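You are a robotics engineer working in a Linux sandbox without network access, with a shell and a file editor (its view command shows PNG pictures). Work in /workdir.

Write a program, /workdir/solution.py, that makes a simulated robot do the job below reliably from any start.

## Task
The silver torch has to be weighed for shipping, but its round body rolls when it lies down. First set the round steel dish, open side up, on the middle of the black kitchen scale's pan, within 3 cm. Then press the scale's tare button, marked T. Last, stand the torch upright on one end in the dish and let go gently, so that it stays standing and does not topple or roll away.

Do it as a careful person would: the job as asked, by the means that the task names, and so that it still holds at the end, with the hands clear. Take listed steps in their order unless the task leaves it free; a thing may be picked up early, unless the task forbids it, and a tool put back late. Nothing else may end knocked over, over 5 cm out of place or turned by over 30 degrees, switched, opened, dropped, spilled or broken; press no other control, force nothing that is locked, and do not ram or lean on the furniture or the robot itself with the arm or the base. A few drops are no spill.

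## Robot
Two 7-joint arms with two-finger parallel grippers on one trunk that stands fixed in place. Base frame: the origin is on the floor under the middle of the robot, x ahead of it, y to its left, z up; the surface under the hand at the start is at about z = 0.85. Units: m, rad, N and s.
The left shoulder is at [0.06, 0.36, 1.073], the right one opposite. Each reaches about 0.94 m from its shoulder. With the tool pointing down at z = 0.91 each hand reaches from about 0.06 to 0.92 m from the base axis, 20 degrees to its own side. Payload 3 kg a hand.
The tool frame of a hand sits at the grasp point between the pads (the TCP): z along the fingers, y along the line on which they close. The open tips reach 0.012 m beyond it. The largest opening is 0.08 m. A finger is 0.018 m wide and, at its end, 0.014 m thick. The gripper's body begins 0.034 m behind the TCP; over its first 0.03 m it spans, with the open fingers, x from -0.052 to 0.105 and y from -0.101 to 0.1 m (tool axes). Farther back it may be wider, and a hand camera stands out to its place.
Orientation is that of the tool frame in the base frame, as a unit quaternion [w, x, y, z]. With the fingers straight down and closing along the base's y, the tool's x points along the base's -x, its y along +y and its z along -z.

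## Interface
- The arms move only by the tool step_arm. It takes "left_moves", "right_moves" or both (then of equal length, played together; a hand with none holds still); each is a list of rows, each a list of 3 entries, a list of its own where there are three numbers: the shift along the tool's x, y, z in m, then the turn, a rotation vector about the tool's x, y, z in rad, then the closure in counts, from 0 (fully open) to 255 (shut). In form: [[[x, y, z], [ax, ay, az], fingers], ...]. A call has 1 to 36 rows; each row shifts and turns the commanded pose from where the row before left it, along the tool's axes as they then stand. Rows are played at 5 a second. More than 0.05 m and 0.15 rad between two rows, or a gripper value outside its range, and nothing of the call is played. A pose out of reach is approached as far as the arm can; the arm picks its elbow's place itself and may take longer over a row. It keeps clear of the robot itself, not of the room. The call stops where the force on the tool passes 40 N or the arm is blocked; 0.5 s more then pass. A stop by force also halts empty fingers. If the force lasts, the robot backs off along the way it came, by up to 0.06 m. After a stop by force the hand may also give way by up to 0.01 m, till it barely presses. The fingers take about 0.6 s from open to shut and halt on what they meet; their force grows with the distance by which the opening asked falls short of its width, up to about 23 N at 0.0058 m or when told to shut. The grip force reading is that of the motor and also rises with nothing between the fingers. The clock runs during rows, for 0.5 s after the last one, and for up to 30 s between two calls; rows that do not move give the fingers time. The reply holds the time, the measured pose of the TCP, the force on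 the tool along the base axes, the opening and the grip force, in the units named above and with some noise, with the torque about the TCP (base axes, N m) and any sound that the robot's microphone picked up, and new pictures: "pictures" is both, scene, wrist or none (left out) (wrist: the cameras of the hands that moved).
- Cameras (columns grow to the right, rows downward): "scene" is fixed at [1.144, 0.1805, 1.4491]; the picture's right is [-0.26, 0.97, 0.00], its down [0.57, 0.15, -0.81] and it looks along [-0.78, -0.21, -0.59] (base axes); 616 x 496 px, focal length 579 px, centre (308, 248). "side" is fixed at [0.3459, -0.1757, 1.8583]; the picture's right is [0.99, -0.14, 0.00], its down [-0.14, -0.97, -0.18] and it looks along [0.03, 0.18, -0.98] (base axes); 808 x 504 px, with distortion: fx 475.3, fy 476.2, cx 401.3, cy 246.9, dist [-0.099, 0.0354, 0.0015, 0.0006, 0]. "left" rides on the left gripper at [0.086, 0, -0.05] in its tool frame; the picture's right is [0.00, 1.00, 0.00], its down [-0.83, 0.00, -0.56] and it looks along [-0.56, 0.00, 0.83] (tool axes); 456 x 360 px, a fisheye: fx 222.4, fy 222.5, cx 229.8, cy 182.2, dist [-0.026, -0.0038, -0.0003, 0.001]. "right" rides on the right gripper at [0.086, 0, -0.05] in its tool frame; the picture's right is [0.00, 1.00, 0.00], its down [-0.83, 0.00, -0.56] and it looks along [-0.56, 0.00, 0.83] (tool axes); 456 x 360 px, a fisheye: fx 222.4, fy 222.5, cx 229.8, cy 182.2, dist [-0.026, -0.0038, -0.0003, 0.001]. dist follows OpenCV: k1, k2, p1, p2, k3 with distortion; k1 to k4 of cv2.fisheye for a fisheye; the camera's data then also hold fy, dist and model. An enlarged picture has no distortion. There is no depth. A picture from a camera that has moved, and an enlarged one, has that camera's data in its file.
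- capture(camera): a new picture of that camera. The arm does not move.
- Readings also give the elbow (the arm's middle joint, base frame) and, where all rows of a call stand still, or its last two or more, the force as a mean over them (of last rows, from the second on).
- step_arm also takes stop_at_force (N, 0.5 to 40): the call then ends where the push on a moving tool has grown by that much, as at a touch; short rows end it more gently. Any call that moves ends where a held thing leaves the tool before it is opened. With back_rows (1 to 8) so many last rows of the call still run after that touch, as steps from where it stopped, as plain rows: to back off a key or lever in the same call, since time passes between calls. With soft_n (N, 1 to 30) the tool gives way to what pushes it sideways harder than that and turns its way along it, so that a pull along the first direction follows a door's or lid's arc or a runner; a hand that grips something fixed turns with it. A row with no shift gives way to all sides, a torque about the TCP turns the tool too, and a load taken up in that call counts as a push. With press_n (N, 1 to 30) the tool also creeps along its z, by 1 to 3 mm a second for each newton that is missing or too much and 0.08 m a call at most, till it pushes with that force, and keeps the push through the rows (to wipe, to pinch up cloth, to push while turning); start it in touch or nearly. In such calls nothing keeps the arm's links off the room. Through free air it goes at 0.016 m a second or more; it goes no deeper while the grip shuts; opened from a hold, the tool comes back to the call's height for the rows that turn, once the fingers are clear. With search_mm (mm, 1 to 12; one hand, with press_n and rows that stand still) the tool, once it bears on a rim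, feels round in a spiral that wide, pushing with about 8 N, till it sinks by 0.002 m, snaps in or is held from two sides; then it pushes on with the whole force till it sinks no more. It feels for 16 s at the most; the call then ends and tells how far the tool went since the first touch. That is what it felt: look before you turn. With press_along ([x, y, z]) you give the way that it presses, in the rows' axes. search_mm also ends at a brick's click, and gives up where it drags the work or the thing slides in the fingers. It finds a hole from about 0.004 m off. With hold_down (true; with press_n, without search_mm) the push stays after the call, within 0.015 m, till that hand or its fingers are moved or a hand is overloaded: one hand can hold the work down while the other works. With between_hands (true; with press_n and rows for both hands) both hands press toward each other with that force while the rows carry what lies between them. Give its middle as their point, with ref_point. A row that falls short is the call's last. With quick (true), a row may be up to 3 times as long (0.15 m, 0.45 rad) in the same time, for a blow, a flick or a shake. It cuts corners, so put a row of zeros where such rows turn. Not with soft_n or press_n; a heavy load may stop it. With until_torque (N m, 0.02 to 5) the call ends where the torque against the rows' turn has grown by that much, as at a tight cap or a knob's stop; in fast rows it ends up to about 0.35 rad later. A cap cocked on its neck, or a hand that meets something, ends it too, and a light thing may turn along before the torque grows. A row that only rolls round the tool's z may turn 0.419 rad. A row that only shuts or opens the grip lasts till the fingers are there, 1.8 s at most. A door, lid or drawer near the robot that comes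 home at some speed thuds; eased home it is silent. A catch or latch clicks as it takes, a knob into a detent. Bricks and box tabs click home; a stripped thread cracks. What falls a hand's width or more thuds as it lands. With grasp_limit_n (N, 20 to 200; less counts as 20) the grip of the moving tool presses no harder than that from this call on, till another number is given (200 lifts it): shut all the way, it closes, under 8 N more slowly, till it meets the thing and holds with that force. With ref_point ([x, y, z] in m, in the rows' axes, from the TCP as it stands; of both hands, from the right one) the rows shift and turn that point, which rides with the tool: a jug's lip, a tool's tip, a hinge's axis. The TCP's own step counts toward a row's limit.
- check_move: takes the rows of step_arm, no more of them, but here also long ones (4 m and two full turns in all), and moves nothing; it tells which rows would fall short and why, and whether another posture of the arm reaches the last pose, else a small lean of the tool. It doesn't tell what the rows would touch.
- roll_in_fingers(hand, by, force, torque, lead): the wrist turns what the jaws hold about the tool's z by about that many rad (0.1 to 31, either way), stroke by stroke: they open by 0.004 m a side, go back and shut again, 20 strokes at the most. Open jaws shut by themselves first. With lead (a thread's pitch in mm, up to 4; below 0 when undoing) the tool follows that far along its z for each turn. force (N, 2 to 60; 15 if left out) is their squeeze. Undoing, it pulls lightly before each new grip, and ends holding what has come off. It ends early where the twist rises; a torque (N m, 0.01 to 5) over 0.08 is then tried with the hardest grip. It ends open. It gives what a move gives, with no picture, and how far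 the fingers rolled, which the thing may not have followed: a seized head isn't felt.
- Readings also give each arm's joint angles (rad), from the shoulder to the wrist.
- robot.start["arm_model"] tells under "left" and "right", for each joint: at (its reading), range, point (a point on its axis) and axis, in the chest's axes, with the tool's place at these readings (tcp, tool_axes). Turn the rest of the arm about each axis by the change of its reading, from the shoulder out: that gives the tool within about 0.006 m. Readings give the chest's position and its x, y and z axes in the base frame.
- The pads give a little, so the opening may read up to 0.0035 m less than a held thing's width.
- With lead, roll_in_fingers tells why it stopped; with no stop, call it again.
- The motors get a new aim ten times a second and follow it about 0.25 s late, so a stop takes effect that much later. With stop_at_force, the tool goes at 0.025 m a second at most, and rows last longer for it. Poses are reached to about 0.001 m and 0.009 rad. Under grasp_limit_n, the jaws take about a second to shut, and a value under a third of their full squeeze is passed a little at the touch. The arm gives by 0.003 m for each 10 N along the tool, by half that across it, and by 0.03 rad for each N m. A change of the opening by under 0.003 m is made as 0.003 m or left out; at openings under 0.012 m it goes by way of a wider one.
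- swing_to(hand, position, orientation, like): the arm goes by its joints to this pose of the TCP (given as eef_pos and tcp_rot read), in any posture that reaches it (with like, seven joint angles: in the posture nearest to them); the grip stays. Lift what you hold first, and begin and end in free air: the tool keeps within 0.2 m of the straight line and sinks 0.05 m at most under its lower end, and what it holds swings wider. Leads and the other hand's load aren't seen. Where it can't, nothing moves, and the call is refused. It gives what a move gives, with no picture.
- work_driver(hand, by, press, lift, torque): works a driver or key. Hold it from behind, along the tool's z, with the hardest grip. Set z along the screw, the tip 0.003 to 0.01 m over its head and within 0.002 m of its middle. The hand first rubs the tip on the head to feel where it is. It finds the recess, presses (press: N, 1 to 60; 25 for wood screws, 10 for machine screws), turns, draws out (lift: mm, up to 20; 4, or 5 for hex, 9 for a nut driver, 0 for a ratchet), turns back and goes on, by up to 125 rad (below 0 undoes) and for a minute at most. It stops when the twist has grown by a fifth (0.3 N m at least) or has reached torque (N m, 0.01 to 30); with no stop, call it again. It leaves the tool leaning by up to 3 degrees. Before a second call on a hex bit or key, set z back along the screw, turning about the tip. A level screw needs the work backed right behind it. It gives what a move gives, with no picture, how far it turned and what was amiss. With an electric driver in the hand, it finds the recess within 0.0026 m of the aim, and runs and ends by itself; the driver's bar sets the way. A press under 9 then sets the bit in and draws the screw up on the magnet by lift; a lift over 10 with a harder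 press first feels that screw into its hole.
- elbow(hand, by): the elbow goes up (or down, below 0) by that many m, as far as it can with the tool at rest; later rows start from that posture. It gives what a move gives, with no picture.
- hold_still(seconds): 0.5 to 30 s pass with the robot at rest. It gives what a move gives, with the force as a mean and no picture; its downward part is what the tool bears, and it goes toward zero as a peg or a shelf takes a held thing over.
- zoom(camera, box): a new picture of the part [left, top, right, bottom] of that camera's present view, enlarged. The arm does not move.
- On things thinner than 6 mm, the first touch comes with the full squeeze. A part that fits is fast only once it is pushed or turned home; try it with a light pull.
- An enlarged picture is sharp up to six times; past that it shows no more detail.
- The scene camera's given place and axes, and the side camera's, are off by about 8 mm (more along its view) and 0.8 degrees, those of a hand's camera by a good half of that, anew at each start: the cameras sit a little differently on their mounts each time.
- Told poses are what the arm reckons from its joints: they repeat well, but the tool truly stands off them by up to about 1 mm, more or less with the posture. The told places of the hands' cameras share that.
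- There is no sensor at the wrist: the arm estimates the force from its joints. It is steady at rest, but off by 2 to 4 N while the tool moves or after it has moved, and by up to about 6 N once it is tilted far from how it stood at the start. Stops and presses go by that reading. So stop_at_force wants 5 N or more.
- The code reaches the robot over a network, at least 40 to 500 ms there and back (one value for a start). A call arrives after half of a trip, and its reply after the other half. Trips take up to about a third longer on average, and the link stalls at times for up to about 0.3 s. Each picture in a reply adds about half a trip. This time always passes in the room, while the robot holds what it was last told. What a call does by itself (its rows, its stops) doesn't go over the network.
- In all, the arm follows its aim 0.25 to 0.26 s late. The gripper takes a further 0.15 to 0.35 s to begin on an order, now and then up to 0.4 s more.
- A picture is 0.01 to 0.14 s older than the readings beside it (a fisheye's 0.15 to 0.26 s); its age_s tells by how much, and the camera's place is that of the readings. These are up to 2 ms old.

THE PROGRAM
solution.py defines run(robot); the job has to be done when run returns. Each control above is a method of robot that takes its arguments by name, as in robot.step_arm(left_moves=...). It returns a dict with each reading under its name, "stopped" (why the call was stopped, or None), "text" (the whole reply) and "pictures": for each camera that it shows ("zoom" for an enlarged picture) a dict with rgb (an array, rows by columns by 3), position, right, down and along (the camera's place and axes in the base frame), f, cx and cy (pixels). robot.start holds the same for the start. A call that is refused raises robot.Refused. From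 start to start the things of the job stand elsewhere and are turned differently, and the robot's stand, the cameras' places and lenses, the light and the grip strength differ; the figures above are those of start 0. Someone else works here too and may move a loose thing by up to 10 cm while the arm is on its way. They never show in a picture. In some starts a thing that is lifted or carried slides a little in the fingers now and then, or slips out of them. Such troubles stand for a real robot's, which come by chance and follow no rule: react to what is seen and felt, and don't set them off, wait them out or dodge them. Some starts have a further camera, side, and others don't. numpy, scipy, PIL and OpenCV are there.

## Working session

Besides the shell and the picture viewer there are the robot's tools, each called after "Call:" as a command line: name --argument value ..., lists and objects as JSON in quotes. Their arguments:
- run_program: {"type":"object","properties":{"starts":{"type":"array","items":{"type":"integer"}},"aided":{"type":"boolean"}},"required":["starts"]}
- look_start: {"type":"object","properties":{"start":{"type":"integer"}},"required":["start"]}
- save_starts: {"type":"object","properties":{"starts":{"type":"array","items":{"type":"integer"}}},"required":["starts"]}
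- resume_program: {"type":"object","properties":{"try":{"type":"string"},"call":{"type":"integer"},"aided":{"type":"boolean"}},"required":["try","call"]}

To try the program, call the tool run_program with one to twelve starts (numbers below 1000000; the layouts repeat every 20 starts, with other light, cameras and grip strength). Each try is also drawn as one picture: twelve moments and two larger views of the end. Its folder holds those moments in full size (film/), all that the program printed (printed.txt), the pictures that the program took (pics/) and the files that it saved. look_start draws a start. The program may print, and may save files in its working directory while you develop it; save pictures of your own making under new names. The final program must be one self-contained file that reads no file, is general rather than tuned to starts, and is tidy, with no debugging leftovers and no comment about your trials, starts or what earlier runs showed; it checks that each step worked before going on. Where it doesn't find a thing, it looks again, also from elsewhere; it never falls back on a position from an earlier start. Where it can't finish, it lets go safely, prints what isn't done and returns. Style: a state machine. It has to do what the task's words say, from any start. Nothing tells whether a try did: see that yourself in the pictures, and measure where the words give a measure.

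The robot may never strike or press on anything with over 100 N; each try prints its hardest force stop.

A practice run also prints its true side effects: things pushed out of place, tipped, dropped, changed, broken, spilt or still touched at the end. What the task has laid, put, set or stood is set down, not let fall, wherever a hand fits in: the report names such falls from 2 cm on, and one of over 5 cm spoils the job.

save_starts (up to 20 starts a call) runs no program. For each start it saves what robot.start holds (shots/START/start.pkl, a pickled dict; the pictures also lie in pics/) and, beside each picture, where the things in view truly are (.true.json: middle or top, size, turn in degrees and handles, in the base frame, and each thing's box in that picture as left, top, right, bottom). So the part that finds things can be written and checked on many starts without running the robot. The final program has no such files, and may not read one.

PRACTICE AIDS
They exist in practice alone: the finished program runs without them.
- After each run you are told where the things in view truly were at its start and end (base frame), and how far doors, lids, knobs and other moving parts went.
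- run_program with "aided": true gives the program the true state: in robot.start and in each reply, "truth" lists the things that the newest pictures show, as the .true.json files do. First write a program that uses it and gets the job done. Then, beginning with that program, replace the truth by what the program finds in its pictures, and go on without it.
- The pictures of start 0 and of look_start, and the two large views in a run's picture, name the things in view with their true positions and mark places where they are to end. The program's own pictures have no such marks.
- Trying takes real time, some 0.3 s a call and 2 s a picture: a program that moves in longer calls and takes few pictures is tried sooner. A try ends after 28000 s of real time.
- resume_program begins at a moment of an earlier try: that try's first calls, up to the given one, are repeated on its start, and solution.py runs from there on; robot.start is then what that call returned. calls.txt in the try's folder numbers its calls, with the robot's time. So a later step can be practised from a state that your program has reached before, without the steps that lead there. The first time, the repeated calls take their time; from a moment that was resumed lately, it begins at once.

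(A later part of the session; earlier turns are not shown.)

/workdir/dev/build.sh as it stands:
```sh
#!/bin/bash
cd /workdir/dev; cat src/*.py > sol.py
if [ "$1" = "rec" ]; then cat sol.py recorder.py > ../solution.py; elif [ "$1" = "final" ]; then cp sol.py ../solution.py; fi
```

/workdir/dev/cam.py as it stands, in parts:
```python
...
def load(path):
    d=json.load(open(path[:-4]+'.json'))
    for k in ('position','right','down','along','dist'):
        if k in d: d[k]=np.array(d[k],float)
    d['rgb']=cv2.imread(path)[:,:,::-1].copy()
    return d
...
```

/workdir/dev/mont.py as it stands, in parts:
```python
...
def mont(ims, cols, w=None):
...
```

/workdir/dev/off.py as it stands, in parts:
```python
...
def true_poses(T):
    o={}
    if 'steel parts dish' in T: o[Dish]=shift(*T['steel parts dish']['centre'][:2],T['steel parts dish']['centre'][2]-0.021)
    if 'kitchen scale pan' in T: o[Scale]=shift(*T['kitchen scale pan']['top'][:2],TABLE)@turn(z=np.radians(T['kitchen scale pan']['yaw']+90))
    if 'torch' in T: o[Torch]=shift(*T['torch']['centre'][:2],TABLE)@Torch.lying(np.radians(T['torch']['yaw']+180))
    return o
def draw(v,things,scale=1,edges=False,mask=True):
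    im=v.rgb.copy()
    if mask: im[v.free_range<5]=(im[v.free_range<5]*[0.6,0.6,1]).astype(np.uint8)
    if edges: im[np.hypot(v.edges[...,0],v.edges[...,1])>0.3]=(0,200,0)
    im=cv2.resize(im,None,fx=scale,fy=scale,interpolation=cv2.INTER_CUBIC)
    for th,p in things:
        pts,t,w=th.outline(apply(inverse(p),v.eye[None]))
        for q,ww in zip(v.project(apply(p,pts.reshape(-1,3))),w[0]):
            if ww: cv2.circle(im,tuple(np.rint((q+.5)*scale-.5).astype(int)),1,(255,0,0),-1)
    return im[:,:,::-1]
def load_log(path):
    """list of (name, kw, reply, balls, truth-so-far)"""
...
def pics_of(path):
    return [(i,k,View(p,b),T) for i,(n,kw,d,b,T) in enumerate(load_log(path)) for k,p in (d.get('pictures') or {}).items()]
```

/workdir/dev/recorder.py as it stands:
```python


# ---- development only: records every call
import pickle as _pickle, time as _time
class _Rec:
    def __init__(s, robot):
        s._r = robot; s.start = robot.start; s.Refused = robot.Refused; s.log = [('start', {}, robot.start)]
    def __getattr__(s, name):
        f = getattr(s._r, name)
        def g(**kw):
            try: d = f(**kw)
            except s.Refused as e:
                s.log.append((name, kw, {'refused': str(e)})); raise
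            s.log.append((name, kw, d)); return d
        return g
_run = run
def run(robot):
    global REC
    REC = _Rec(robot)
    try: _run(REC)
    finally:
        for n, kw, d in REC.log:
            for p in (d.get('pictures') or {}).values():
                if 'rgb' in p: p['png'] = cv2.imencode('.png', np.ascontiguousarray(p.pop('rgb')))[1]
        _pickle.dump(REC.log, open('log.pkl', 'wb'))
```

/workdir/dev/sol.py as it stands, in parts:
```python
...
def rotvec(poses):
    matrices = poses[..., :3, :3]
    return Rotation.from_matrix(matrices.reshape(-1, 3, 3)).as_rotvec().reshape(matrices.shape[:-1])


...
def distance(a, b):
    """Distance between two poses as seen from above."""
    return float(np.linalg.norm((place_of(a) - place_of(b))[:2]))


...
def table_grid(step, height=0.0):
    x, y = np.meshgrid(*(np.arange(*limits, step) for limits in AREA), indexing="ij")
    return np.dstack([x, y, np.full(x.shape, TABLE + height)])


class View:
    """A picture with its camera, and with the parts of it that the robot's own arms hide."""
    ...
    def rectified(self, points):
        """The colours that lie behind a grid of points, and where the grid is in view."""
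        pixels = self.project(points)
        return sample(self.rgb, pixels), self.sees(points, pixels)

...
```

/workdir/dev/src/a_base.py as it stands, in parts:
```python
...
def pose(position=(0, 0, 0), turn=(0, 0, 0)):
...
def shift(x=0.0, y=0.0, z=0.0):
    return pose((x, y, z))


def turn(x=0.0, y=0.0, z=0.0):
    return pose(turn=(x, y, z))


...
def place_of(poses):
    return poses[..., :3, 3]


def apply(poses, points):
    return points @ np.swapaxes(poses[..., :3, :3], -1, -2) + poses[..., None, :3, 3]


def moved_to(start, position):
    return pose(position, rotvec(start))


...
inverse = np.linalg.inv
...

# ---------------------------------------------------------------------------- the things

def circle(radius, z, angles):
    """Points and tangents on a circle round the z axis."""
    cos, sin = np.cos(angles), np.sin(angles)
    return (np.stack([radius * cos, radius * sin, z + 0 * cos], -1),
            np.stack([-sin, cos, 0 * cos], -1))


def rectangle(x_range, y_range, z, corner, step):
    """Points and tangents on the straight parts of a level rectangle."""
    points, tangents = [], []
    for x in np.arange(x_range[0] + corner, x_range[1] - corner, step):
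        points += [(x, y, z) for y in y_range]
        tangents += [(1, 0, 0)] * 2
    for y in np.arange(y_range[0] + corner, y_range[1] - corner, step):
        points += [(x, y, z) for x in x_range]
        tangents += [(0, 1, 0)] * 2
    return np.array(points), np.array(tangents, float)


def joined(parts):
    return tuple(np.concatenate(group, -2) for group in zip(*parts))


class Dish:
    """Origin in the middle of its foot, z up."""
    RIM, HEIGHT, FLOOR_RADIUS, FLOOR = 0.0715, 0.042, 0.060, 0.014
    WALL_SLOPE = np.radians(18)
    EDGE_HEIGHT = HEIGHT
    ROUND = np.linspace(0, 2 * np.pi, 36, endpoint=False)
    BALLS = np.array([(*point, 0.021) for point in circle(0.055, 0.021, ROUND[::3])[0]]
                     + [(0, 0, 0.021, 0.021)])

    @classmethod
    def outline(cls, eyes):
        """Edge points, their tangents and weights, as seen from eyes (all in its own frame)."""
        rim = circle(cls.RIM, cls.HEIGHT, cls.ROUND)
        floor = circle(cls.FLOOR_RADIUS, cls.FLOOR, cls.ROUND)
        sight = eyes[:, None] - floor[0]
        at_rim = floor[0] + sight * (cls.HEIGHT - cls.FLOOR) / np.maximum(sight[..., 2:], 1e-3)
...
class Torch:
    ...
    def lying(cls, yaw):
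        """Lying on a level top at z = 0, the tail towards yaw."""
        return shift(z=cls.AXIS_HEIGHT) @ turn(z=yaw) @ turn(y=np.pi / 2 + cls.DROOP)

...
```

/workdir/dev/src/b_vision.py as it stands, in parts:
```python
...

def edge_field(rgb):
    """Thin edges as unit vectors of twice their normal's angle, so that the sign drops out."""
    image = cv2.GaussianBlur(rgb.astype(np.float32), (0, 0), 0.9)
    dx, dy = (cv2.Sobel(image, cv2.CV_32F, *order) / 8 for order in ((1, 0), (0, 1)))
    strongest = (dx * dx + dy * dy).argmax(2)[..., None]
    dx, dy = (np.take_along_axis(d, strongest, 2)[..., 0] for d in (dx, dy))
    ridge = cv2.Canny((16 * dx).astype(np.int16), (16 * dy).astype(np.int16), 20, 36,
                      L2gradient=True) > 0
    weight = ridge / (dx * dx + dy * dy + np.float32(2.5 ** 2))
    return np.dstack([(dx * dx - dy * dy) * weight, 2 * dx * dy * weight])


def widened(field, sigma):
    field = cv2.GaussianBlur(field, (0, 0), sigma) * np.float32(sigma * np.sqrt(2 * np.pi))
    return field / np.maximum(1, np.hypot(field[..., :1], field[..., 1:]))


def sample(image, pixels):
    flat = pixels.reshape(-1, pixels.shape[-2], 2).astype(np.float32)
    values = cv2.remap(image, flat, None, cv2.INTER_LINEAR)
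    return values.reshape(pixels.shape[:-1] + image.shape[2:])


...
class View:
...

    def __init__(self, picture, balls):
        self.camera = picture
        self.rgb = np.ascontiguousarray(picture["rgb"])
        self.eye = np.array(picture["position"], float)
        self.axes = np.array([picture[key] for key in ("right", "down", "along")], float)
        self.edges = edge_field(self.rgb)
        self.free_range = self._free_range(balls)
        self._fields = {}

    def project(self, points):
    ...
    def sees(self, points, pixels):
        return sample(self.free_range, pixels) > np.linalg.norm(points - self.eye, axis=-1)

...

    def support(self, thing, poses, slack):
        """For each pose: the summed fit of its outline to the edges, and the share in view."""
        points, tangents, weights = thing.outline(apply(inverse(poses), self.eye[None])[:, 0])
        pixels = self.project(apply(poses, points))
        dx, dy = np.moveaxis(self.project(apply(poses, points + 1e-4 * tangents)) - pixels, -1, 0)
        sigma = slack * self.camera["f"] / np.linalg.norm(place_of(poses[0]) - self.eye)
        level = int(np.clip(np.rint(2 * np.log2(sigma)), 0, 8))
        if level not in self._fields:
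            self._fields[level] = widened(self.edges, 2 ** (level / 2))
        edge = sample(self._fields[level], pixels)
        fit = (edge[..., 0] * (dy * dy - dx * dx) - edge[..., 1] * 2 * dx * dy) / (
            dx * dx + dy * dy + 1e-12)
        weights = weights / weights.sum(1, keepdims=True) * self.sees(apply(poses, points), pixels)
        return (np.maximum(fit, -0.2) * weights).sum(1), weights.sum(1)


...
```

View /workdir/dev/m1.png

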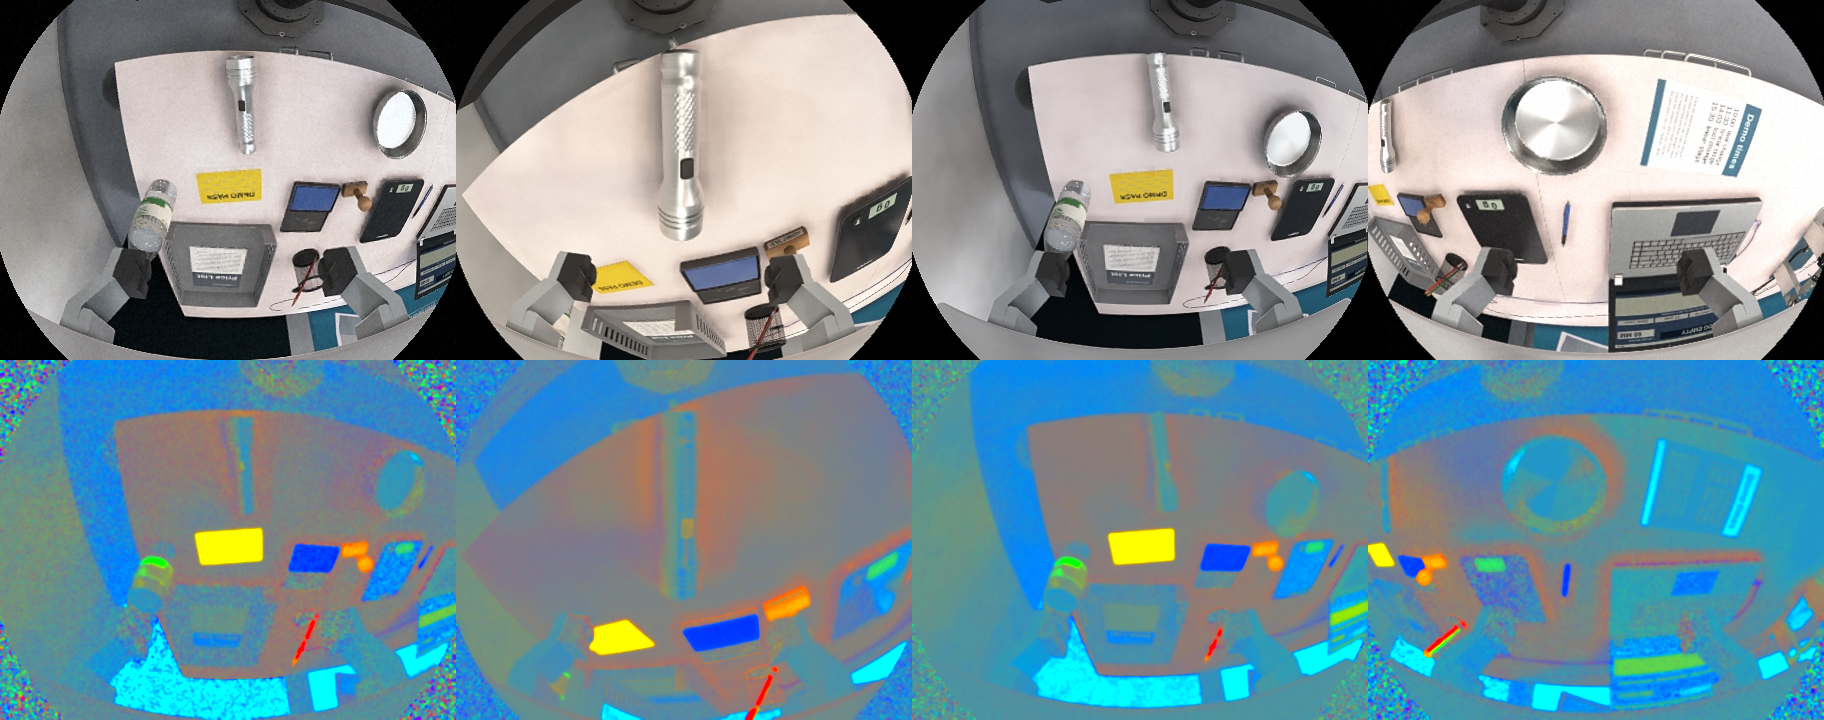

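```bash
cd /workdir/dev; python - <<'E'
import re
a=open('src/a_base.py').read()
i=a.index('# ---------------------------------------------------------------------------- the things')
a=a[:i]+'''# ---------------------------------------------------------------------------- the things
# An outline is a set of edge points with their tangents and contrasts. Seen from outside, it runs
# anticlockwise; a contrast of 1 says that the shape's TONE is higher outside, 0 says nothing.

BRIGHTNESS = np.array([1, 1, 1]) / 1.5    # tones: weights of log red, green and blue
WARMTH = np.array([25, -20, -5])


def circle(radius, z, angles):
    """Points and tangents on a circle round the z axis."""
    cos, sin = np.cos(angles), np.sin(angles)
    return (np.stack([radius * cos, radius * sin, z + 0 * cos], -1),
            np.stack([-sin, cos, 0 * cos], -1))


def polyline(corners, step, margin=0.0):
    """Points and tangents along straight lines, keeping a margin from the corners."""
    points, tangents = [], []
    for a, b in itertools.pairwise(np.array(corners, float)):
        length = np.linalg.norm(b - a)
        for along in np.arange(margin + step / 2, length - margin, step):
            points.append(a + (b - a) * along / length)
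            tangents.append((b - a) / length)
    return np.array(points), np.array(tangents)


def rectangle(x, y, z):
    return [(x[i], y[j], z) for i, j in ((0, 0), (1, 0), (1, 1), (0, 1), (0, 0))]


def joined(*parts):
    """One outline from parts of the form (points, tangents, contrast)."""
    points, tangents, contrasts = zip(*parts)
    return (np.concatenate(points, -2), np.concatenate(tangents, -2),
            np.repeat(contrasts, [part.shape[-2] for part in points]))


class Dish:
    """Origin in the middle of its foot, z up."""
    NAME, TONE = "dish", BRIGHTNESS
    RIM, HEIGHT, FLOOR_RADIUS, FLOOR = 0.0715, 0.042, 0.060, 0.014
    WALL_SLOPE = np.radians(18)
    ROUND = np.linspace(0, 2 * np.pi, 36, endpoint=False)
    EDGES = joined((*circle(RIM, HEIGHT, ROUND), 0), (*circle(FLOOR_RADIUS, FLOOR, ROUND), -1))
    BALLS = np.array([(*point, 0.021) for point in circle(0.055, 0.021, ROUND[::3])[0]])
    RESTING = pose()[None]

    @classmethod
    def outline(cls, eyes):
        """The outline as seen from each of the eyes (in the own frame), and which points show."""
        points = cls.EDGES[0]
        sight = eyes[:, None] - points
        at_rim = points + sight * (cls.HEIGHT - points[:, 2:]) / np.maximum(sight[..., 2:], 1e-3)
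        clear = np.linalg.norm(at_rim[..., :2], axis=-1) < cls.RIM - 0.004
        return *cls.EDGES, clear | (points[:, 2] == cls.HEIGHT)


class Scale:
    """Origin on the table under the middle of the pan, x away from the display."""
    NAME, TONE = "scale", BRIGHTNESS
    TOP = 0.018
    BODY = ((-0.128, 0.092), (-0.085, 0.085))
    DISPLAY = ((-0.1165, -0.0915), (-0.0305, 0.0305))
    BUTTON = (-0.104, -0.056, 0.021)
    EDGES = joined((*polyline(rectangle(*BODY, TOP), 0.014, 0.02), 1),
                   (*polyline(rectangle(*DISPLAY, TOP), 0.005, 0.002), -1))
    RESTING = np.array([turn(z=yaw) for yaw in np.radians(np.arange(0, 360, 8))])

    @classmethod
    def outline(cls, eyes):
        return *cls.EDGES, np.ones((len(eyes), len(cls.EDGES[0])), bool)


class Torch:
    """Origin in the middle of its axis, z from the wide head to the tail."""
    NAME, TONE = "torch", WARMTH
    HALF, HEAD, BARREL = 0.0835, 0.0215, 0.0152
    STATIONS = np.linspace(-0.078, 0.078, 18)
    RADII = np.interp(STATIONS, (-0.044, -0.022), (HEAD, BARREL))
    SLOPES = np.gradient(RADII, STATIONS)
    GROOVES = (-0.065, -0.058, -0.051)
    BALLS = np.column_stack([0 * RADII, 0 * RADII, STATIONS, RADII])[1::3]
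    LYING = shift(z=0.019) @ turn(y=np.radians(92.3))     # on head and tail, the tail towards x
    STANDING = shift(z=HALF)
    RESTING = pose(turn=np.radians(np.arange(0, 360, 10))[:, None] * (0, 0, 1)) @ LYING

    @classmethod
    def outline(cls, eyes):
        facing = np.arctan2(eyes[:, 1:2], eyes[:, :1])
        away = np.hypot(eyes[:, 1:2], eyes[:, :1]) + 1e-6
        graze = np.arccos(np.clip((cls.RADII + cls.SLOPES * (eyes[:, 2:] - cls.STATIONS)) / away,
                                  -1, 1))
        arc = facing + np.linspace(-0.9, 0.9, 7)
        parts = [(circle(cls.RADII, cls.STATIONS, facing + side * graze)[0],
                  circle(cls.SLOPES, 1.0, facing + side * graze)[0], side) for side in (1, -1)]
        parts += [(*circle(cls.HEAD, z, arc[:, 1:-1]), 0) for z in cls.GROOVES]
        for end, radius in ((-cls.HALF, cls.HEAD), (cls.HALF, cls.BARREL)):
            face_seen = eyes[:, 2:] / end > 1
            parts.append((*circle(radius - 0.001, end, arc + np.pi * face_seen), 0))
        points, tangents, contrasts = joined(*parts)
        return points, tangents, contrasts, np.ones(points.shape[:2], bool)
'''
open('src/a_base.py','w').write(a)
b=open('src/b_vision.py').read()
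i=b.index('def edge_field'); j=b.index('def widened')
b=b[:i]+'''def edge_field(rgb):
    """Thin edges as unit vectors of twice their normal's angle, so that the sign drops out."""
    image = cv2.GaussianBlur(rgb.astype(np.float32), (0, 0), 0.9)
    dx, dy = (cv2.Sobel(image, cv2.CV_32F, *order) / 8 for order in ((1, 0), (0, 1)))
    strongest = (dx * dx + dy * dy).argmax(2)[..., None]
    dx, dy = (np.take_along_axis(d, strongest, 2)[..., 0] for d in (dx, dy))
    ridge = cv2.Canny((16 * dx).astype(np.int16), (16 * dy).astype(np.int16), 40, 64,
                      L2gradient=True) > 0
    weight = ridge / (dx * dx + dy * dy + np.float32(4 ** 2))
    return np.dstack([(dx * dx - dy * dy) * weight, 2 * dx * dy * weight])


'''+b[j:]
b=b.replace('''    def __init__(self, picture, balls):
        self.camera = picture
        self.rgb = np.ascontiguousarray(picture["rgb"])
        self.eye = np.array(picture["position"], float)
        self.axes = np.array([picture[key] for key in ("right", "down", "along")], float)
        self.edges = edge_field(self.rgb)
''','''    def __init__(self, picture, balls, correction=np.eye(4)):
        self.camera = picture
        self.rgb = np.ascontiguousarray(picture["rgb"])
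        self.log = np.log(self.rgb.astype(np.float32) + 16)
        self.eye = apply(correction, np.array([picture["position"]], float))[0]
        self.axes = [picture[key] for key in ("right", "down", "along")] @ correction[:3, :3].T
        self.edges = edge_field(self.rgb)
''')
i=b.index('    def support'); 
b=b[:i]+'''    def _blurred(self, thing, level):
        if (thing, level) not in self._fields:
            sigma = 2 ** (level / 2)
            tone = cv2.GaussianBlur((self.log @ thing.TONE).astype(np.float32), (0, 0), 0.8 * sigma)
            self._fields[thing, level] = widened(self.edges, sigma), tone, 1 + sigma
        return self._fields[thing, level]

    def support(self, thing, poses, slack):
        """For each pose: the summed fit of its outline to the picture, and the share in view."""
        eyes = apply(inverse(poses), self.eye[None])[:, 0]
        points, tangents, contrasts, shown = thing.outline(eyes)
        places = apply(poses, points)
        pixels = self.project(places)
        dx, dy = np.moveaxis(self.project(apply(poses, points + 1e-4 * tangents)) - pixels, -1, 0)
        outward = np.stack([-dy, dx], -1) / (np.hypot(dx, dy)[..., None] + 1e-12)
        blur = slack * self.camera["f"] / np.median(np.linalg.norm(eyes, axis=1))
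        edges, tone, reach = self._blurred(thing, int(np.clip(np.rint(2 * np.log2(blur)), 0, 8)))
        edge, (u, v) = sample(edges, pixels), np.moveaxis(outward, -1, 0)
        on_edge = np.maximum(edge[..., 0] * (u * u - v * v) + edge[..., 1] * 2 * u * v, -0.3)
        rise = sample(tone, pixels + reach * outward) - sample(tone, pixels - reach * outward)
        fit = np.where(contrasts, (on_edge + np.tanh(contrasts * rise)) / 2, on_edge)
        weights = shown / shown.sum(1, keepdims=True) * self.sees(places, pixels)
        return (fit * weights).sum(1), weights.sum(1)


def match(thing, poses, views, slack=0.001):
    """How well the outline fits the views: about 1 at best, about 0 for chance."""
    fit, share = np.sum([view.support(thing, poses.reshape(-1, 4, 4), slack) for view in views], 0)
    return (fit / np.maximum(share, 0.75)).reshape(poses.shape[:-2])


def refine(thing, start, views, spread, frame=np.eye(4)):
    """The match and the pose that fits the views best near start.

    spread says how far it may shift along and turn about the axes of frame.
    """
    random = np.random.default_rng(0)
    pivot = moved_to(frame, place_of(start))

    def varied(steps):
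        return pivot @ pose(steps[..., :3], steps[..., 3:]) @ inverse(pivot) @ start

    mean, steps = np.zeros(6), random.normal(size=(400, 6)) * spread
    for slack in (0.004, 0.003, 0.003, 0.002, 0.002, 0.0015, 0.001, 0.001, 0.0007):
        steps[0] = mean
        best = steps[np.argsort(-match(thing, varied(steps), views, slack))[:20]]
        mean = best.mean(0)
        steps = (mean + 0.3 * random.normal(size=(160, 20)) @ (best - mean)
                 + 0.06 * random.normal(size=(160, 6)) * spread)
    return float(match(thing, varied(mean), views)), varied(mean)


def search(thing, poses, views, spread, count=6):
    """Try all the poses roughly and the likeliest ones closely; fits, the best one first."""
    batches = np.array_split(poses, len(poses) // 4000 + 1)
    scores = np.concatenate([match(thing, batch, views, 0.005) for batch in batches])
    fits = []
    for _ in range(count):
        best = poses[scores.argmax()]
        fits.append(refine(thing, best, views, spread))
        alike = np.abs(poses - best)[:, :3].max(1) < (0.5, 0.5, 0.5, 0.025)
        scores[alike.all(1)] = -np.inf
    return sorted(fits, key=lambda fit: -fit[0])
'''
open('src/b_vision.py','w').write(b)
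o=open('off.py').read()
o=o.replace("Torch.lying(np.radians(T['torch']['yaw']+180))","turn(z=np.radians(T['torch']['yaw']+180))@Torch.LYING").replace("pts,t,w=th.outline","pts,t,c,w=th.outline")
open('off.py','w').write(o)
E
./build.sh; cd ..; cat > /tmp/d.py <<'E'
import sys; sys.path.insert(0,'/workdir/dev')
from off import *
from scipy.optimize import minimize
def tool_of(log,i,side):
    for n,kw,d,b,T in log[i::-1]:
        if side+'_eef_pos' in d:
            w,x,y,z=d[side+'_tcp_rot']; return pose(d[side+'_eef_pos'],Rotation.from_quat((x,y,z,w)).as_rotvec())
CAM=shift(0.086,0,-0.05)
res={}
for s in (21,22,25,28,32,37):
    log=load_log(f'/workdir/runs/007_start{s}'); P=pics_of(f'/workdir/runs/007_start{s}')
    Tall={}
    for p in P[::-1]: Tall.update(p[3])
    TP=true_poses(Tall)
    for side in('left','right'):
        V=[(v,tool_of(log,i,side)) for i,k,v,T in P if k==side]
        def score(X,slack):
            C=CAM@pose(X[:,:3],X[:,3:])@inverse(CAM); tot=0
            for v,H in V:
                W=H@inverse(C)@inverse(H)
                for th,p in TP.items(): tot=tot+v.support(th,W@p,slack)[0]
            return tot
        rng=np.random.default_rng(0); sp=np.array([.006]*3+[.01]*3); mean=np.zeros(6); X=rng.normal(size=(1000,6))*sp
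        for slack in [.004]*3+[.002]*4+[.001]*5+[.0007]*5:
            b=X[np.argsort(-score(X,slack))[:30]]; mean=b.mean(0); X=mean+0.25*rng.normal(size=(400,30))@(b-mean)+0.03*rng.normal(size=(400,6))*sp
        res[s,side]=CAM@pose(mean[:3],mean[3:])@inverse(CAM)
        print(s,side,np.round(mean[:3]*1000,1),np.round(np.degrees(mean[3:]),2),score(np.array([0*mean,mean]),.001))
pickle.dump(res,open('/workdir/dev/mounts.pkl','wb'))
E
time python /tmp/d.py
```

```text
21 left [ 2.3  8.8 13.7] [ 0.71 -0.2   0.4 ] [1.503 5.489]
21 right [-4.3  3.4  3.9] [ 0.39 -0.42 -0.12] [3.841 4.783]
22 left [1.5 4.4 5.3] [ 0.65 -0.53  0.17] [5.225 5.528]
22 right [-1.9  4.2  5.3] [-0.39 -0.44  0.27] [4.613 6.228]
25 left [ 2.6  0.8 -5.3] [ 0.71 -0.23 -0.07] [2.952 5.718]
25 right [-1.5  1.6  7.7] [ 0.02 -0.71 -0.51] [3.699 4.83 ]
28 left [ 2.1  0.8 10.5] [ 0.44 -0.73 -0.48] [4.789 6.011]
28 right [-2.9  3.4 -8. ] [0.14 0.48 0.51] [3.901 6.629]
32 left [ 5.5 -2.5 -2.4] [-0.17 -0.5  -0.06] [4.403 5.559]
32 right [ 5.1 -1.7  0.4] [-0.04 -0.77  0.33] [5.268 6.15 ]
37 left [15.1  6.3  1.6] [ 0.67 -0.55  0.56] [1.802 4.925]
37 right [-7.8  0.6  4.3] [ 0.22  0.22 -0.31] [3.802 5.195]
real	0m21.001s
user	0m20.569s
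sys	0m0.493s
```

```bash
cd /workdir; cat >> dev/off.py <<'E'
def tool_of(log,i,side):
    for n,kw,d,b,T in log[i::-1]:
        if side+'_eef_pos' in d:
            w,x,y,z=d[side+'_tcp_rot']; return pose(d[side+'_eef_pos'],Rotation.from_quat((x,y,z,w)).as_rotvec())
E
cat > /tmp/e.py <<'E'
import sys; sys.path.insert(0,'/workdir/dev')
from off import *
M=pickle.load(open('/workdir/dev/mounts.pkl','rb'))
res=0.0001
y,z=np.meshgrid(np.arange(-0.085,0.085,res),np.arange(0.02,-0.045,-res))
acc=0;n=0; acc2=0
for s in (21,22,25,28,32,37):
    log=load_log(f'/workdir/runs/007_start{s}')
    for i,(nm,kw,d,b,T) in enumerate(log):
        for k,p in (d.get('pictures') or {}).items():
            if k in('left','right'):
                H=tool_of(log,i,k); v=View(p,b[:0],H@M[s,k]@inverse(H))
                P=apply(H,np.dstack([0*y+0.009,y,z]))
                acc=acc+sample(v.log,v.project(P)); n+=1
im=np.exp(acc/n); im=np.clip((im-30)*1.4,0,255).astype(np.uint8)[:,:,::-1].copy()
for k in range(-8,9): im[::6,int((k*.01+.085)/res)]=(0,0,255) if k%4==0 else (255,120,0)
for k in range(-4,2): im[int((0.02-k*.01)/res),::6]=(0,0,255) if k==0 else (255,120,0)
cv2.imwrite('/workdir/dev/m1.png',im)
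E
python /tmp/e.py
```

```text
(no output)
```

View /workdir/dev/m1.png

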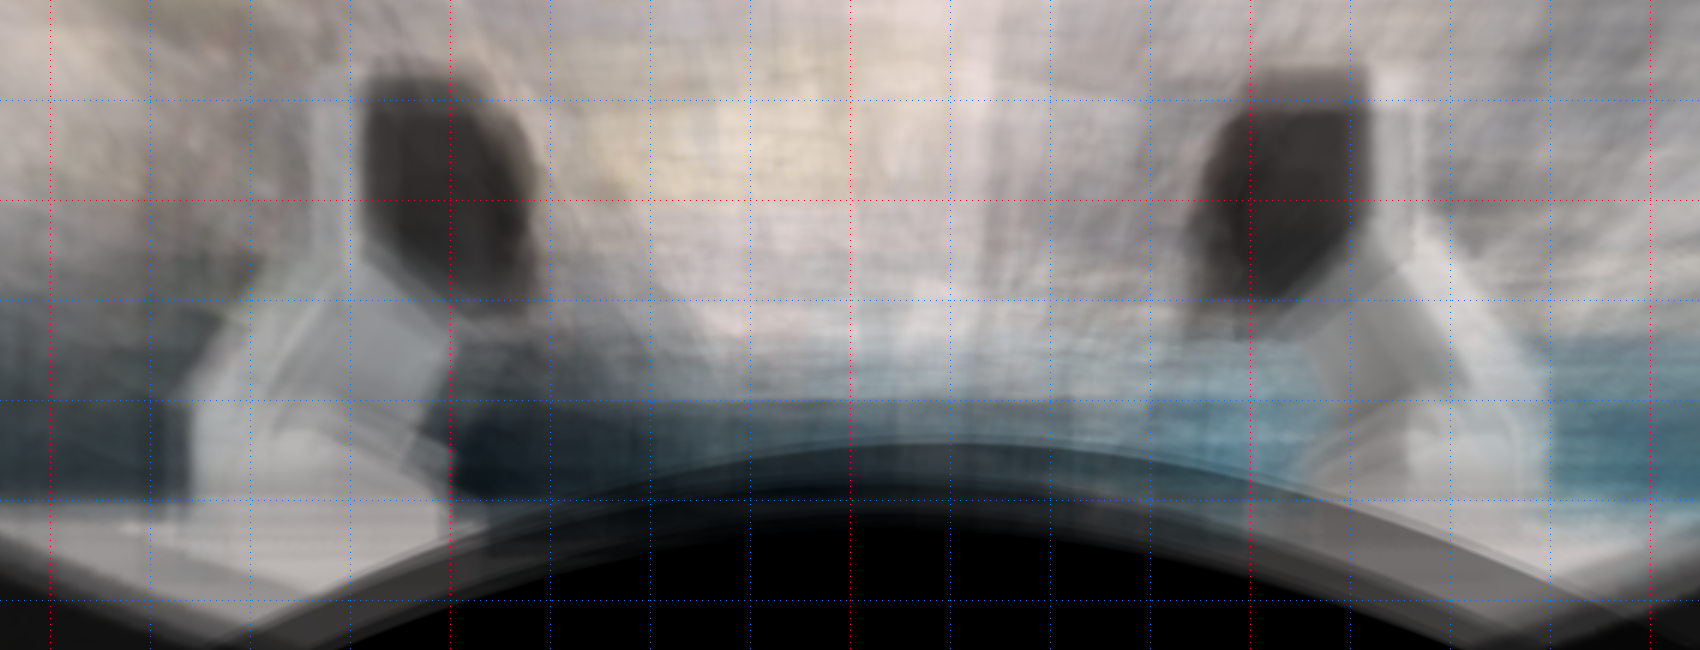

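```bash
cd /workdir; cat > /tmp/f.py <<'E'
import sys; sys.path.insert(0,'/workdir/dev')
from off import *
from scipy.optimize import least_squares
M=pickle.load(open('/workdir/dev/mounts.pkl','rb'))
log=load_log('/workdir/runs/007_start25'); i=len(log)-1
H=tool_of(log,i,'right'); v=View(log[i][2]['pictures']['right'],np.zeros((0,4)),H@M[25,'right']@inverse(H))
def back(px,x):
    t=np.array([(px[0]+.5)/4-.5,(px[1]-600+.5)/4-.5+210])
    r=least_squares(lambda a:v.project(apply(H,np.array([[x,*a]])))[0]-t,[0,0]); return r.x*1000
F=.009
for n,l,r,x in [('tip outer',(415,767),(1388,777),F),('tip pad',(447,771),(1353,780),F),('tip inner',(530,780),(1268,787),F),('pad low',(402,880),(1393,892),F),('knee',(366,872),(1430,884),F),('elbow',(233,967),(1566,985),F),('base',(203,1060),(1595,1080),F),
  ('pad back',(472,960),(1322,970),-F),('pad back in',(533,969),(1262,978),-F),('inner low',(388,1053),(1402,1068),-F),('crotch',(283,997),(1512,1015),F)]:
    print(n,back(l,x),back(r,x))
E
python /tmp/f.py
```

```text
tip outer [-54.493  10.088] [56.252 10.341]
tip pad [-49.996  10.218] [51.555 10.542]
tip inner [-39.173  10.511] [40.875 10.826]
pad low [-50.246  -4.972] [51.567 -4.641]
knee [-55.149  -5.016] [56.386 -4.558]
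elbow [-67.953 -21.283] [ 69.166 -20.882]
base [-67.493 -33.231] [ 68.834 -32.759]
pad back [-49.229  -5.266] [50.276 -4.824]
pad back in [-41.054  -4.841] [42.491 -4.565]
inner low [-56.839 -20.368] [ 57.354 -19.932]
crotch [-59.763 -22.445] [ 60.94  -22.115]
```

```bash
cd /workdir/dev; cat >> src/a_base.py <<'E'


class Fingers:
    """The open fingers as their own hand's camera sees them, in the tool frame."""
    TONE = BRIGHTNESS
    BACK = ((9, 68, -31), (9, 68.5, -20), (9, 55.5, -4), (9, 55.5, 11.3), (9, 40, 11.5))    # mm
    PAD = ((9, 50.8, 11.3), (9, 50.8, -4), (-9, 50, -4))
    FRONT = ((-9, 42, -4), (-9, 50, -4), (-9, 57, -19))
    EDGES = joined(*[(*polyline(np.multiply(line, (0.001, 0.001 * side, 0.001)), 0.002), dark * side)
                     for line, dark in ((BACK, 0), (PAD, -1), (FRONT, 0)) for side in (1, -1)])

    @classmethod
    def outline(cls, eyes):
        return *cls.EDGES, np.ones((len(eyes), len(cls.EDGES[0])), bool)
E
./build.sh; cd ..; cat > /tmp/g.py <<'E'
import sys; sys.path.insert(0,'/workdir/dev')
from off import *
M=pickle.load(open('/workdir/dev/mounts.pkl','rb'))
CAM=shift(0.086,0,-0.05)
def calib(p,H):
    v=View(p,np.zeros((0,4)))
    g=np.arange(-0.018,0.0181,0.003)
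    poses=H@pose(np.array(list(itertools.product(g,g,g))))
    sc=match(Fingers,poses,[v],0.0015)
    st=poses[sc.argmax()]
    m,A=refine(Fingers,st,[v],(.002,.002,.002,.008,0,0),H)
    return m,inverse(A)@H
if __name__=='__main__':
  D=[]
  for s in (21,22,25,28,32,37):
    log=load_log(f'/workdir/runs/007_start{s}')
    for side in('left','right'):
        line=f'{s} {side:5s} true {place_of(inverse(CAM)@M[s,side]@CAM)*1000}'
        for i,(nm,kw,d,b,T) in enumerate(log):
            p=(d.get('pictures') or {}).get(side)
            if p is None: continue
            m,C=calib(p,tool_of(log,i,side))
            pt=np.array([[0,0,.1]]); e=(apply(C@inverse(M[s,side]),pt)-pt)[0]*1000; D.append(e)
            line+=f' | {m:.2f} {np.round(e,1)}'
        print(line)
  print(np.mean(D,0),np.std(D,0))
E
time python /tmp/g.py
```

```text
21 left  true [ 2.27   8.811 13.67 ] | 0.69 [ 0.6 -1.5 -0.7] | 0.71 [ 0.6 -0.1 -1.2] | 0.71 [ 0.8 -0.3 -1.1] | 0.65 [ 1.1 -1.2 -2.1]
21 right true [-4.272  3.408  3.945] | 0.76 [ 1.4 -4.9  2. ] | 0.73 [ 1.9 -4.4  2.1] | 0.69 [ 1.4 -4.2  2.1] | 0.69 [ 1.8 -4.7  1.9]
22 left  true [1.543 4.412 5.316] | 0.75 [ 2.1 -2.  -2.6] | 0.74 [ 1.7 -1.8 -2.4] | 0.79 [ 2.1 -2.8 -2.3] | 0.69 [ 2.5 -1.4 -3.4]
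22 right true [-1.886  4.23   5.297] | 0.65 [ 1.6 -3.  -3.3] | 0.75 [ 1.7 -2.6 -3. ] | 0.64 [ 1.9 -2.  -3.4] | 0.68 [ 1.7 -2.9 -3.5]
25 left  true [ 2.617  0.767 -5.314] | 0.66 [ 1.6 -0.3 -3.5] | 0.69 [ 1.4 -0.  -3. ] | 0.75 [ 1.5 -0.8 -3.1] | 0.74 [ 1.  -1.1 -2.9]
25 right true [-1.526  1.598  7.691] | 0.81 [ 1.4 -0.3  1.4] | 0.68 [ 2.7 -0.2  1.8] | 0.66 [ 1.6 -1.   1.4] | 0.75 [ 1.3 -0.7  0.8]
28 left  true [ 2.073  0.769 10.485] | 0.69 [ 2.3 -1.5 -4.3] | 0.71 [ 2.5 -1.1 -4.1] | 0.71 [ 2.6 -1.6 -5.2] | 0.63 [ 3.4 -0.4 -6.5]
28 right true [-2.938  3.416 -8.038] | 0.64 [ 2.8 -0.  -0.3] | 0.73 [ 2.2  0.4 -0. ] | 0.69 [ 2.2 -0.3 -0.4] | 0.72 [ 1.7 -0.5 -0.4]
32 left  true [ 5.49  -2.498 -2.392] | 0.71 [ 2.7 -0.8 -2.4] | 0.68 [ 2.1 -0.5 -2.1] | 0.67 [ 2.7 -1.1 -2.4] | 0.72 [ 2.9 -0.3 -2.4]
32 right true [ 5.108 -1.734  0.375] | 0.80 [ 3.9 -0.6  0.9] | 0.74 [ 3.8 -0.4  1. ] | 0.71 [ 4.5 -0.5  0.2] | 0.66 [ 5.3 -0.3 -0.2]
37 left  true [15.129  6.266  1.58 ] | 0.73 [ 2.1 -1.6 -1.2] | 0.75 [ 2.2 -1.8 -1. ] | 0.66 [ 2.2 -1.4 -1.4] | 0.59 [ 3.3 -1.5 -1.3]
37 right true [-7.809  0.64   4.33 ] | 0.78 [ 5.7 -0.6  4.4] | 0.76 [ 5.6 -0.4  4.5] | 0.56 [ 5.7 -0.6  4.1] | 0.58 [ 5.9 -0.2  3.7]
[ 2.453 -1.286 -0.939] [1.351 1.266 2.536]
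real	0m8.441s
user	0m8.131s
sys	0m0.701s
```

```bash
cd /workdir; cat > /tmp/h.py <<'E'
import sys; sys.path.insert(0,'/workdir/dev'); sys.path.insert(0,'/tmp')
from off import *
from g import calib
def cal_views(path):
    log=load_log(path); C={}; out=[]
    for i,(nm,kw,d,b,T) in enumerate(log):
        for k,p in (d.get('pictures') or {}).items():
            if k in('left','right'):
                H=tool_of(log,i,k)
                if k not in C: C[k]=calib(p,H)[1]
                out.append((i,k,View(p,b,H@C[k]@inverse(H)),T))
    return out
def everywhere(th,vs):
    g=table_grid(0.01); seen=sum(v.rectified(g)[1] for v in vs)>0
    return (pose(g[seen])[:,None]@th.RESTING).reshape(-1,4,4)
if __name__=='__main__':
  for s in map(int,sys.argv[1:]):
    P=[p for p in cal_views(f'/workdir/runs/007_start{s}') if p[0]>0]
    P.sort(key=lambda p:(p[0]>7,p[1]!='right' if p[0]<=7 else p[0]))
    line=f'{s}'; t0=time.time()
    for j,th in ((0,Torch),(1,Dish),(1,Scale),(2,Dish),(3,Scale),(5,Torch)):
        i,k,v,T=P[j]; tp=true_poses(T)[th]
        poses=everywhere(th,[v])
        if j>1: poses=poses[np.linalg.norm(place_of(poses)-place_of(tp),axis=1)<0.12]
        r=search(th,poses,[v],(.005,.005,0,0,0,.06*(th is not Dish)))
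        ok=lambda x: distance(x[1],tp)<0.025 and (th is Dish or np.linalg.norm(rotvec(inverse(x[1])@tp))<.4)
        good=[x for x in r if ok(x)]; bad=[x[0] for x in r if not ok(x)]
        if good: e=(place_of(good[0][1])-place_of(tp))[:2]*1000; line+=f' |{th.__name__[0]}{j} {e[0]:3.0f},{e[1]:3.0f} {good[0][0]:.2f}/{max(bad+[0]):.2f}'
        else: line+=f' |{th.__name__[0]}{j} MISSED /{max(bad+[0]):.2f}'
    print(line,round(time.time()-t0))
E
export OMP_NUM_THREADS=1; python /tmp/h.py 21 22 25 & python /tmp/h.py 28 32 37; wait
```

```text
21 |T0 -11, -5 0.35/0.52 |D1  -0, -1 0.57/0.33 |S1  -1, -1 0.84/0.59 |D2  -4, -1 0.49/0.15 |S3  -1, -1 0.80/0.51 |T5   1, -5 0.50/0.35 17
22 |T0 MISSED /0.44 |D1  -2,  1 0.52/0.40 |S1  -5,  0 0.86/0.54 |D2  -5, -1 0.53/0.21 |S3  -3, -1 0.84/0.55 |T5  -2, -3 0.47/0.36 15
25 |T0 MISSED /0.50 |D1  -2,  3 0.52/0.33 |S1  -0,  0 0.85/0.62 |D2  -1,  2 0.47/0.16 |S3  -2,  0 0.87/0.58 |T5  -2, -2 0.47/0.33 17
28 |T0  -4,  2 0.32/0.49 |D1  -2, -1 0.58/0.35 |S1  -5, -4 0.89/0.60 |D2  -5,  2 0.51/0.16 |S3  -3, -3 0.80/0.49 |T5  -1,  0 0.36/0.28 17
32 |T0 MISSED /0.51 |D1  -4, -2 0.62/0.30 |S1  -4, -1 0.84/0.63 |D2  -6, -2 0.50/0.17 |S3  -3, -1 0.85/0.55 |T5  -4, -1 0.45/0.31 19
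37 |T0  -5,  2 0.34/0.43 |D1  -1, -3 0.62/0.35 |S1  -4,  1 0.85/0.61 |D2  -6, -1 0.55/0.18 |S3  -3,  0 0.87/0.59 |T5  -1, -1 0.37/0.32 18
```

```bash
cd /workdir; sed -i 's/BACK = ((9, 68, -31), (9, 68.5, -20), (9, 55.5, -4), (9, 55.5, 11.3), (9, 40, 11.5))/BACK = ((9, 68, -32), (9, 68.5, -21), (9, 55.5, -5), (9, 55.5, 10.3), (9, 40, 10.5))/; s/PAD = ((9, 50.8, 11.3), (9, 50.8, -4), (-9, 50, -4))/PAD = ((9, 50.8, 10.3), (9, 50.8, -5), (-9, 50, -5))/; s/FRONT = ((-9, 42, -4), (-9, 50, -4), (-9, 57, -19))/FRONT = ((-9, 42, -5), (-9, 50, -5), (-9, 57, -20))/' dev/src/a_base.py; dev/build.sh; cat > /tmp/i.py <<'E'
import sys; sys.path.insert(0,'/workdir/dev'); sys.path.insert(0,'/tmp')
from off import *
from h import *
ims=[]; res=0.00025
for s in (21,22,25,28):
    P=[p for p in cal_views(f'/workdir/runs/007_start{s}') if p[0]>7]
    i,k,v,T=P[3]; tp=true_poses(T)[Torch]
    m,p=refine(Torch,tp,[v],(.003,.003,0,0,0,.03)); print(m,(place_of(p)-place_of(tp))*1000)
    z,y=np.meshgrid(np.arange(-0.1,0.1,res),np.arange(-0.035,0.035,res))
    px=v.project(apply(p,np.dstack([0*y,y,z])))
    im=sample(v.rgb,px)[:,:,::-1].copy()
    w=sample(cv2.GaussianBlur((v.log@WARMTH).astype(np.float32),(0,0),1),px); w=cv2.cvtColor(np.clip(128+(w-np.median(w))*70,0,255).astype(np.uint8),cv2.COLOR_GRAY2BGR)
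    for a in (im,w):
        for zz,r in zip(Torch.STATIONS,Torch.RADII):
            for sg in(1,-1): cv2.circle(a,(int((zz+.1)/res),int((sg*r+.035)/res)),2,(0,0,255),-1)
        for zz in (*Torch.GROOVES,Torch.HALF,-Torch.HALF): a[::8,int((zz+.1)/res)]=(0,0,255)
    ims+=[im,w]
cv2.imwrite('/workdir/dev/m1.png',mont(ims,2))
E
python /tmp/i.py
```

```text
0.4396520627903464 [-1.371 -1.199  0.   ]
0.46427498506852016 [-1.229 -3.     0.   ]
0.5072106069585405 [-2.256 -1.421  0.   ]
0.364681893454616 [-0.677  0.863  0.   ]
```

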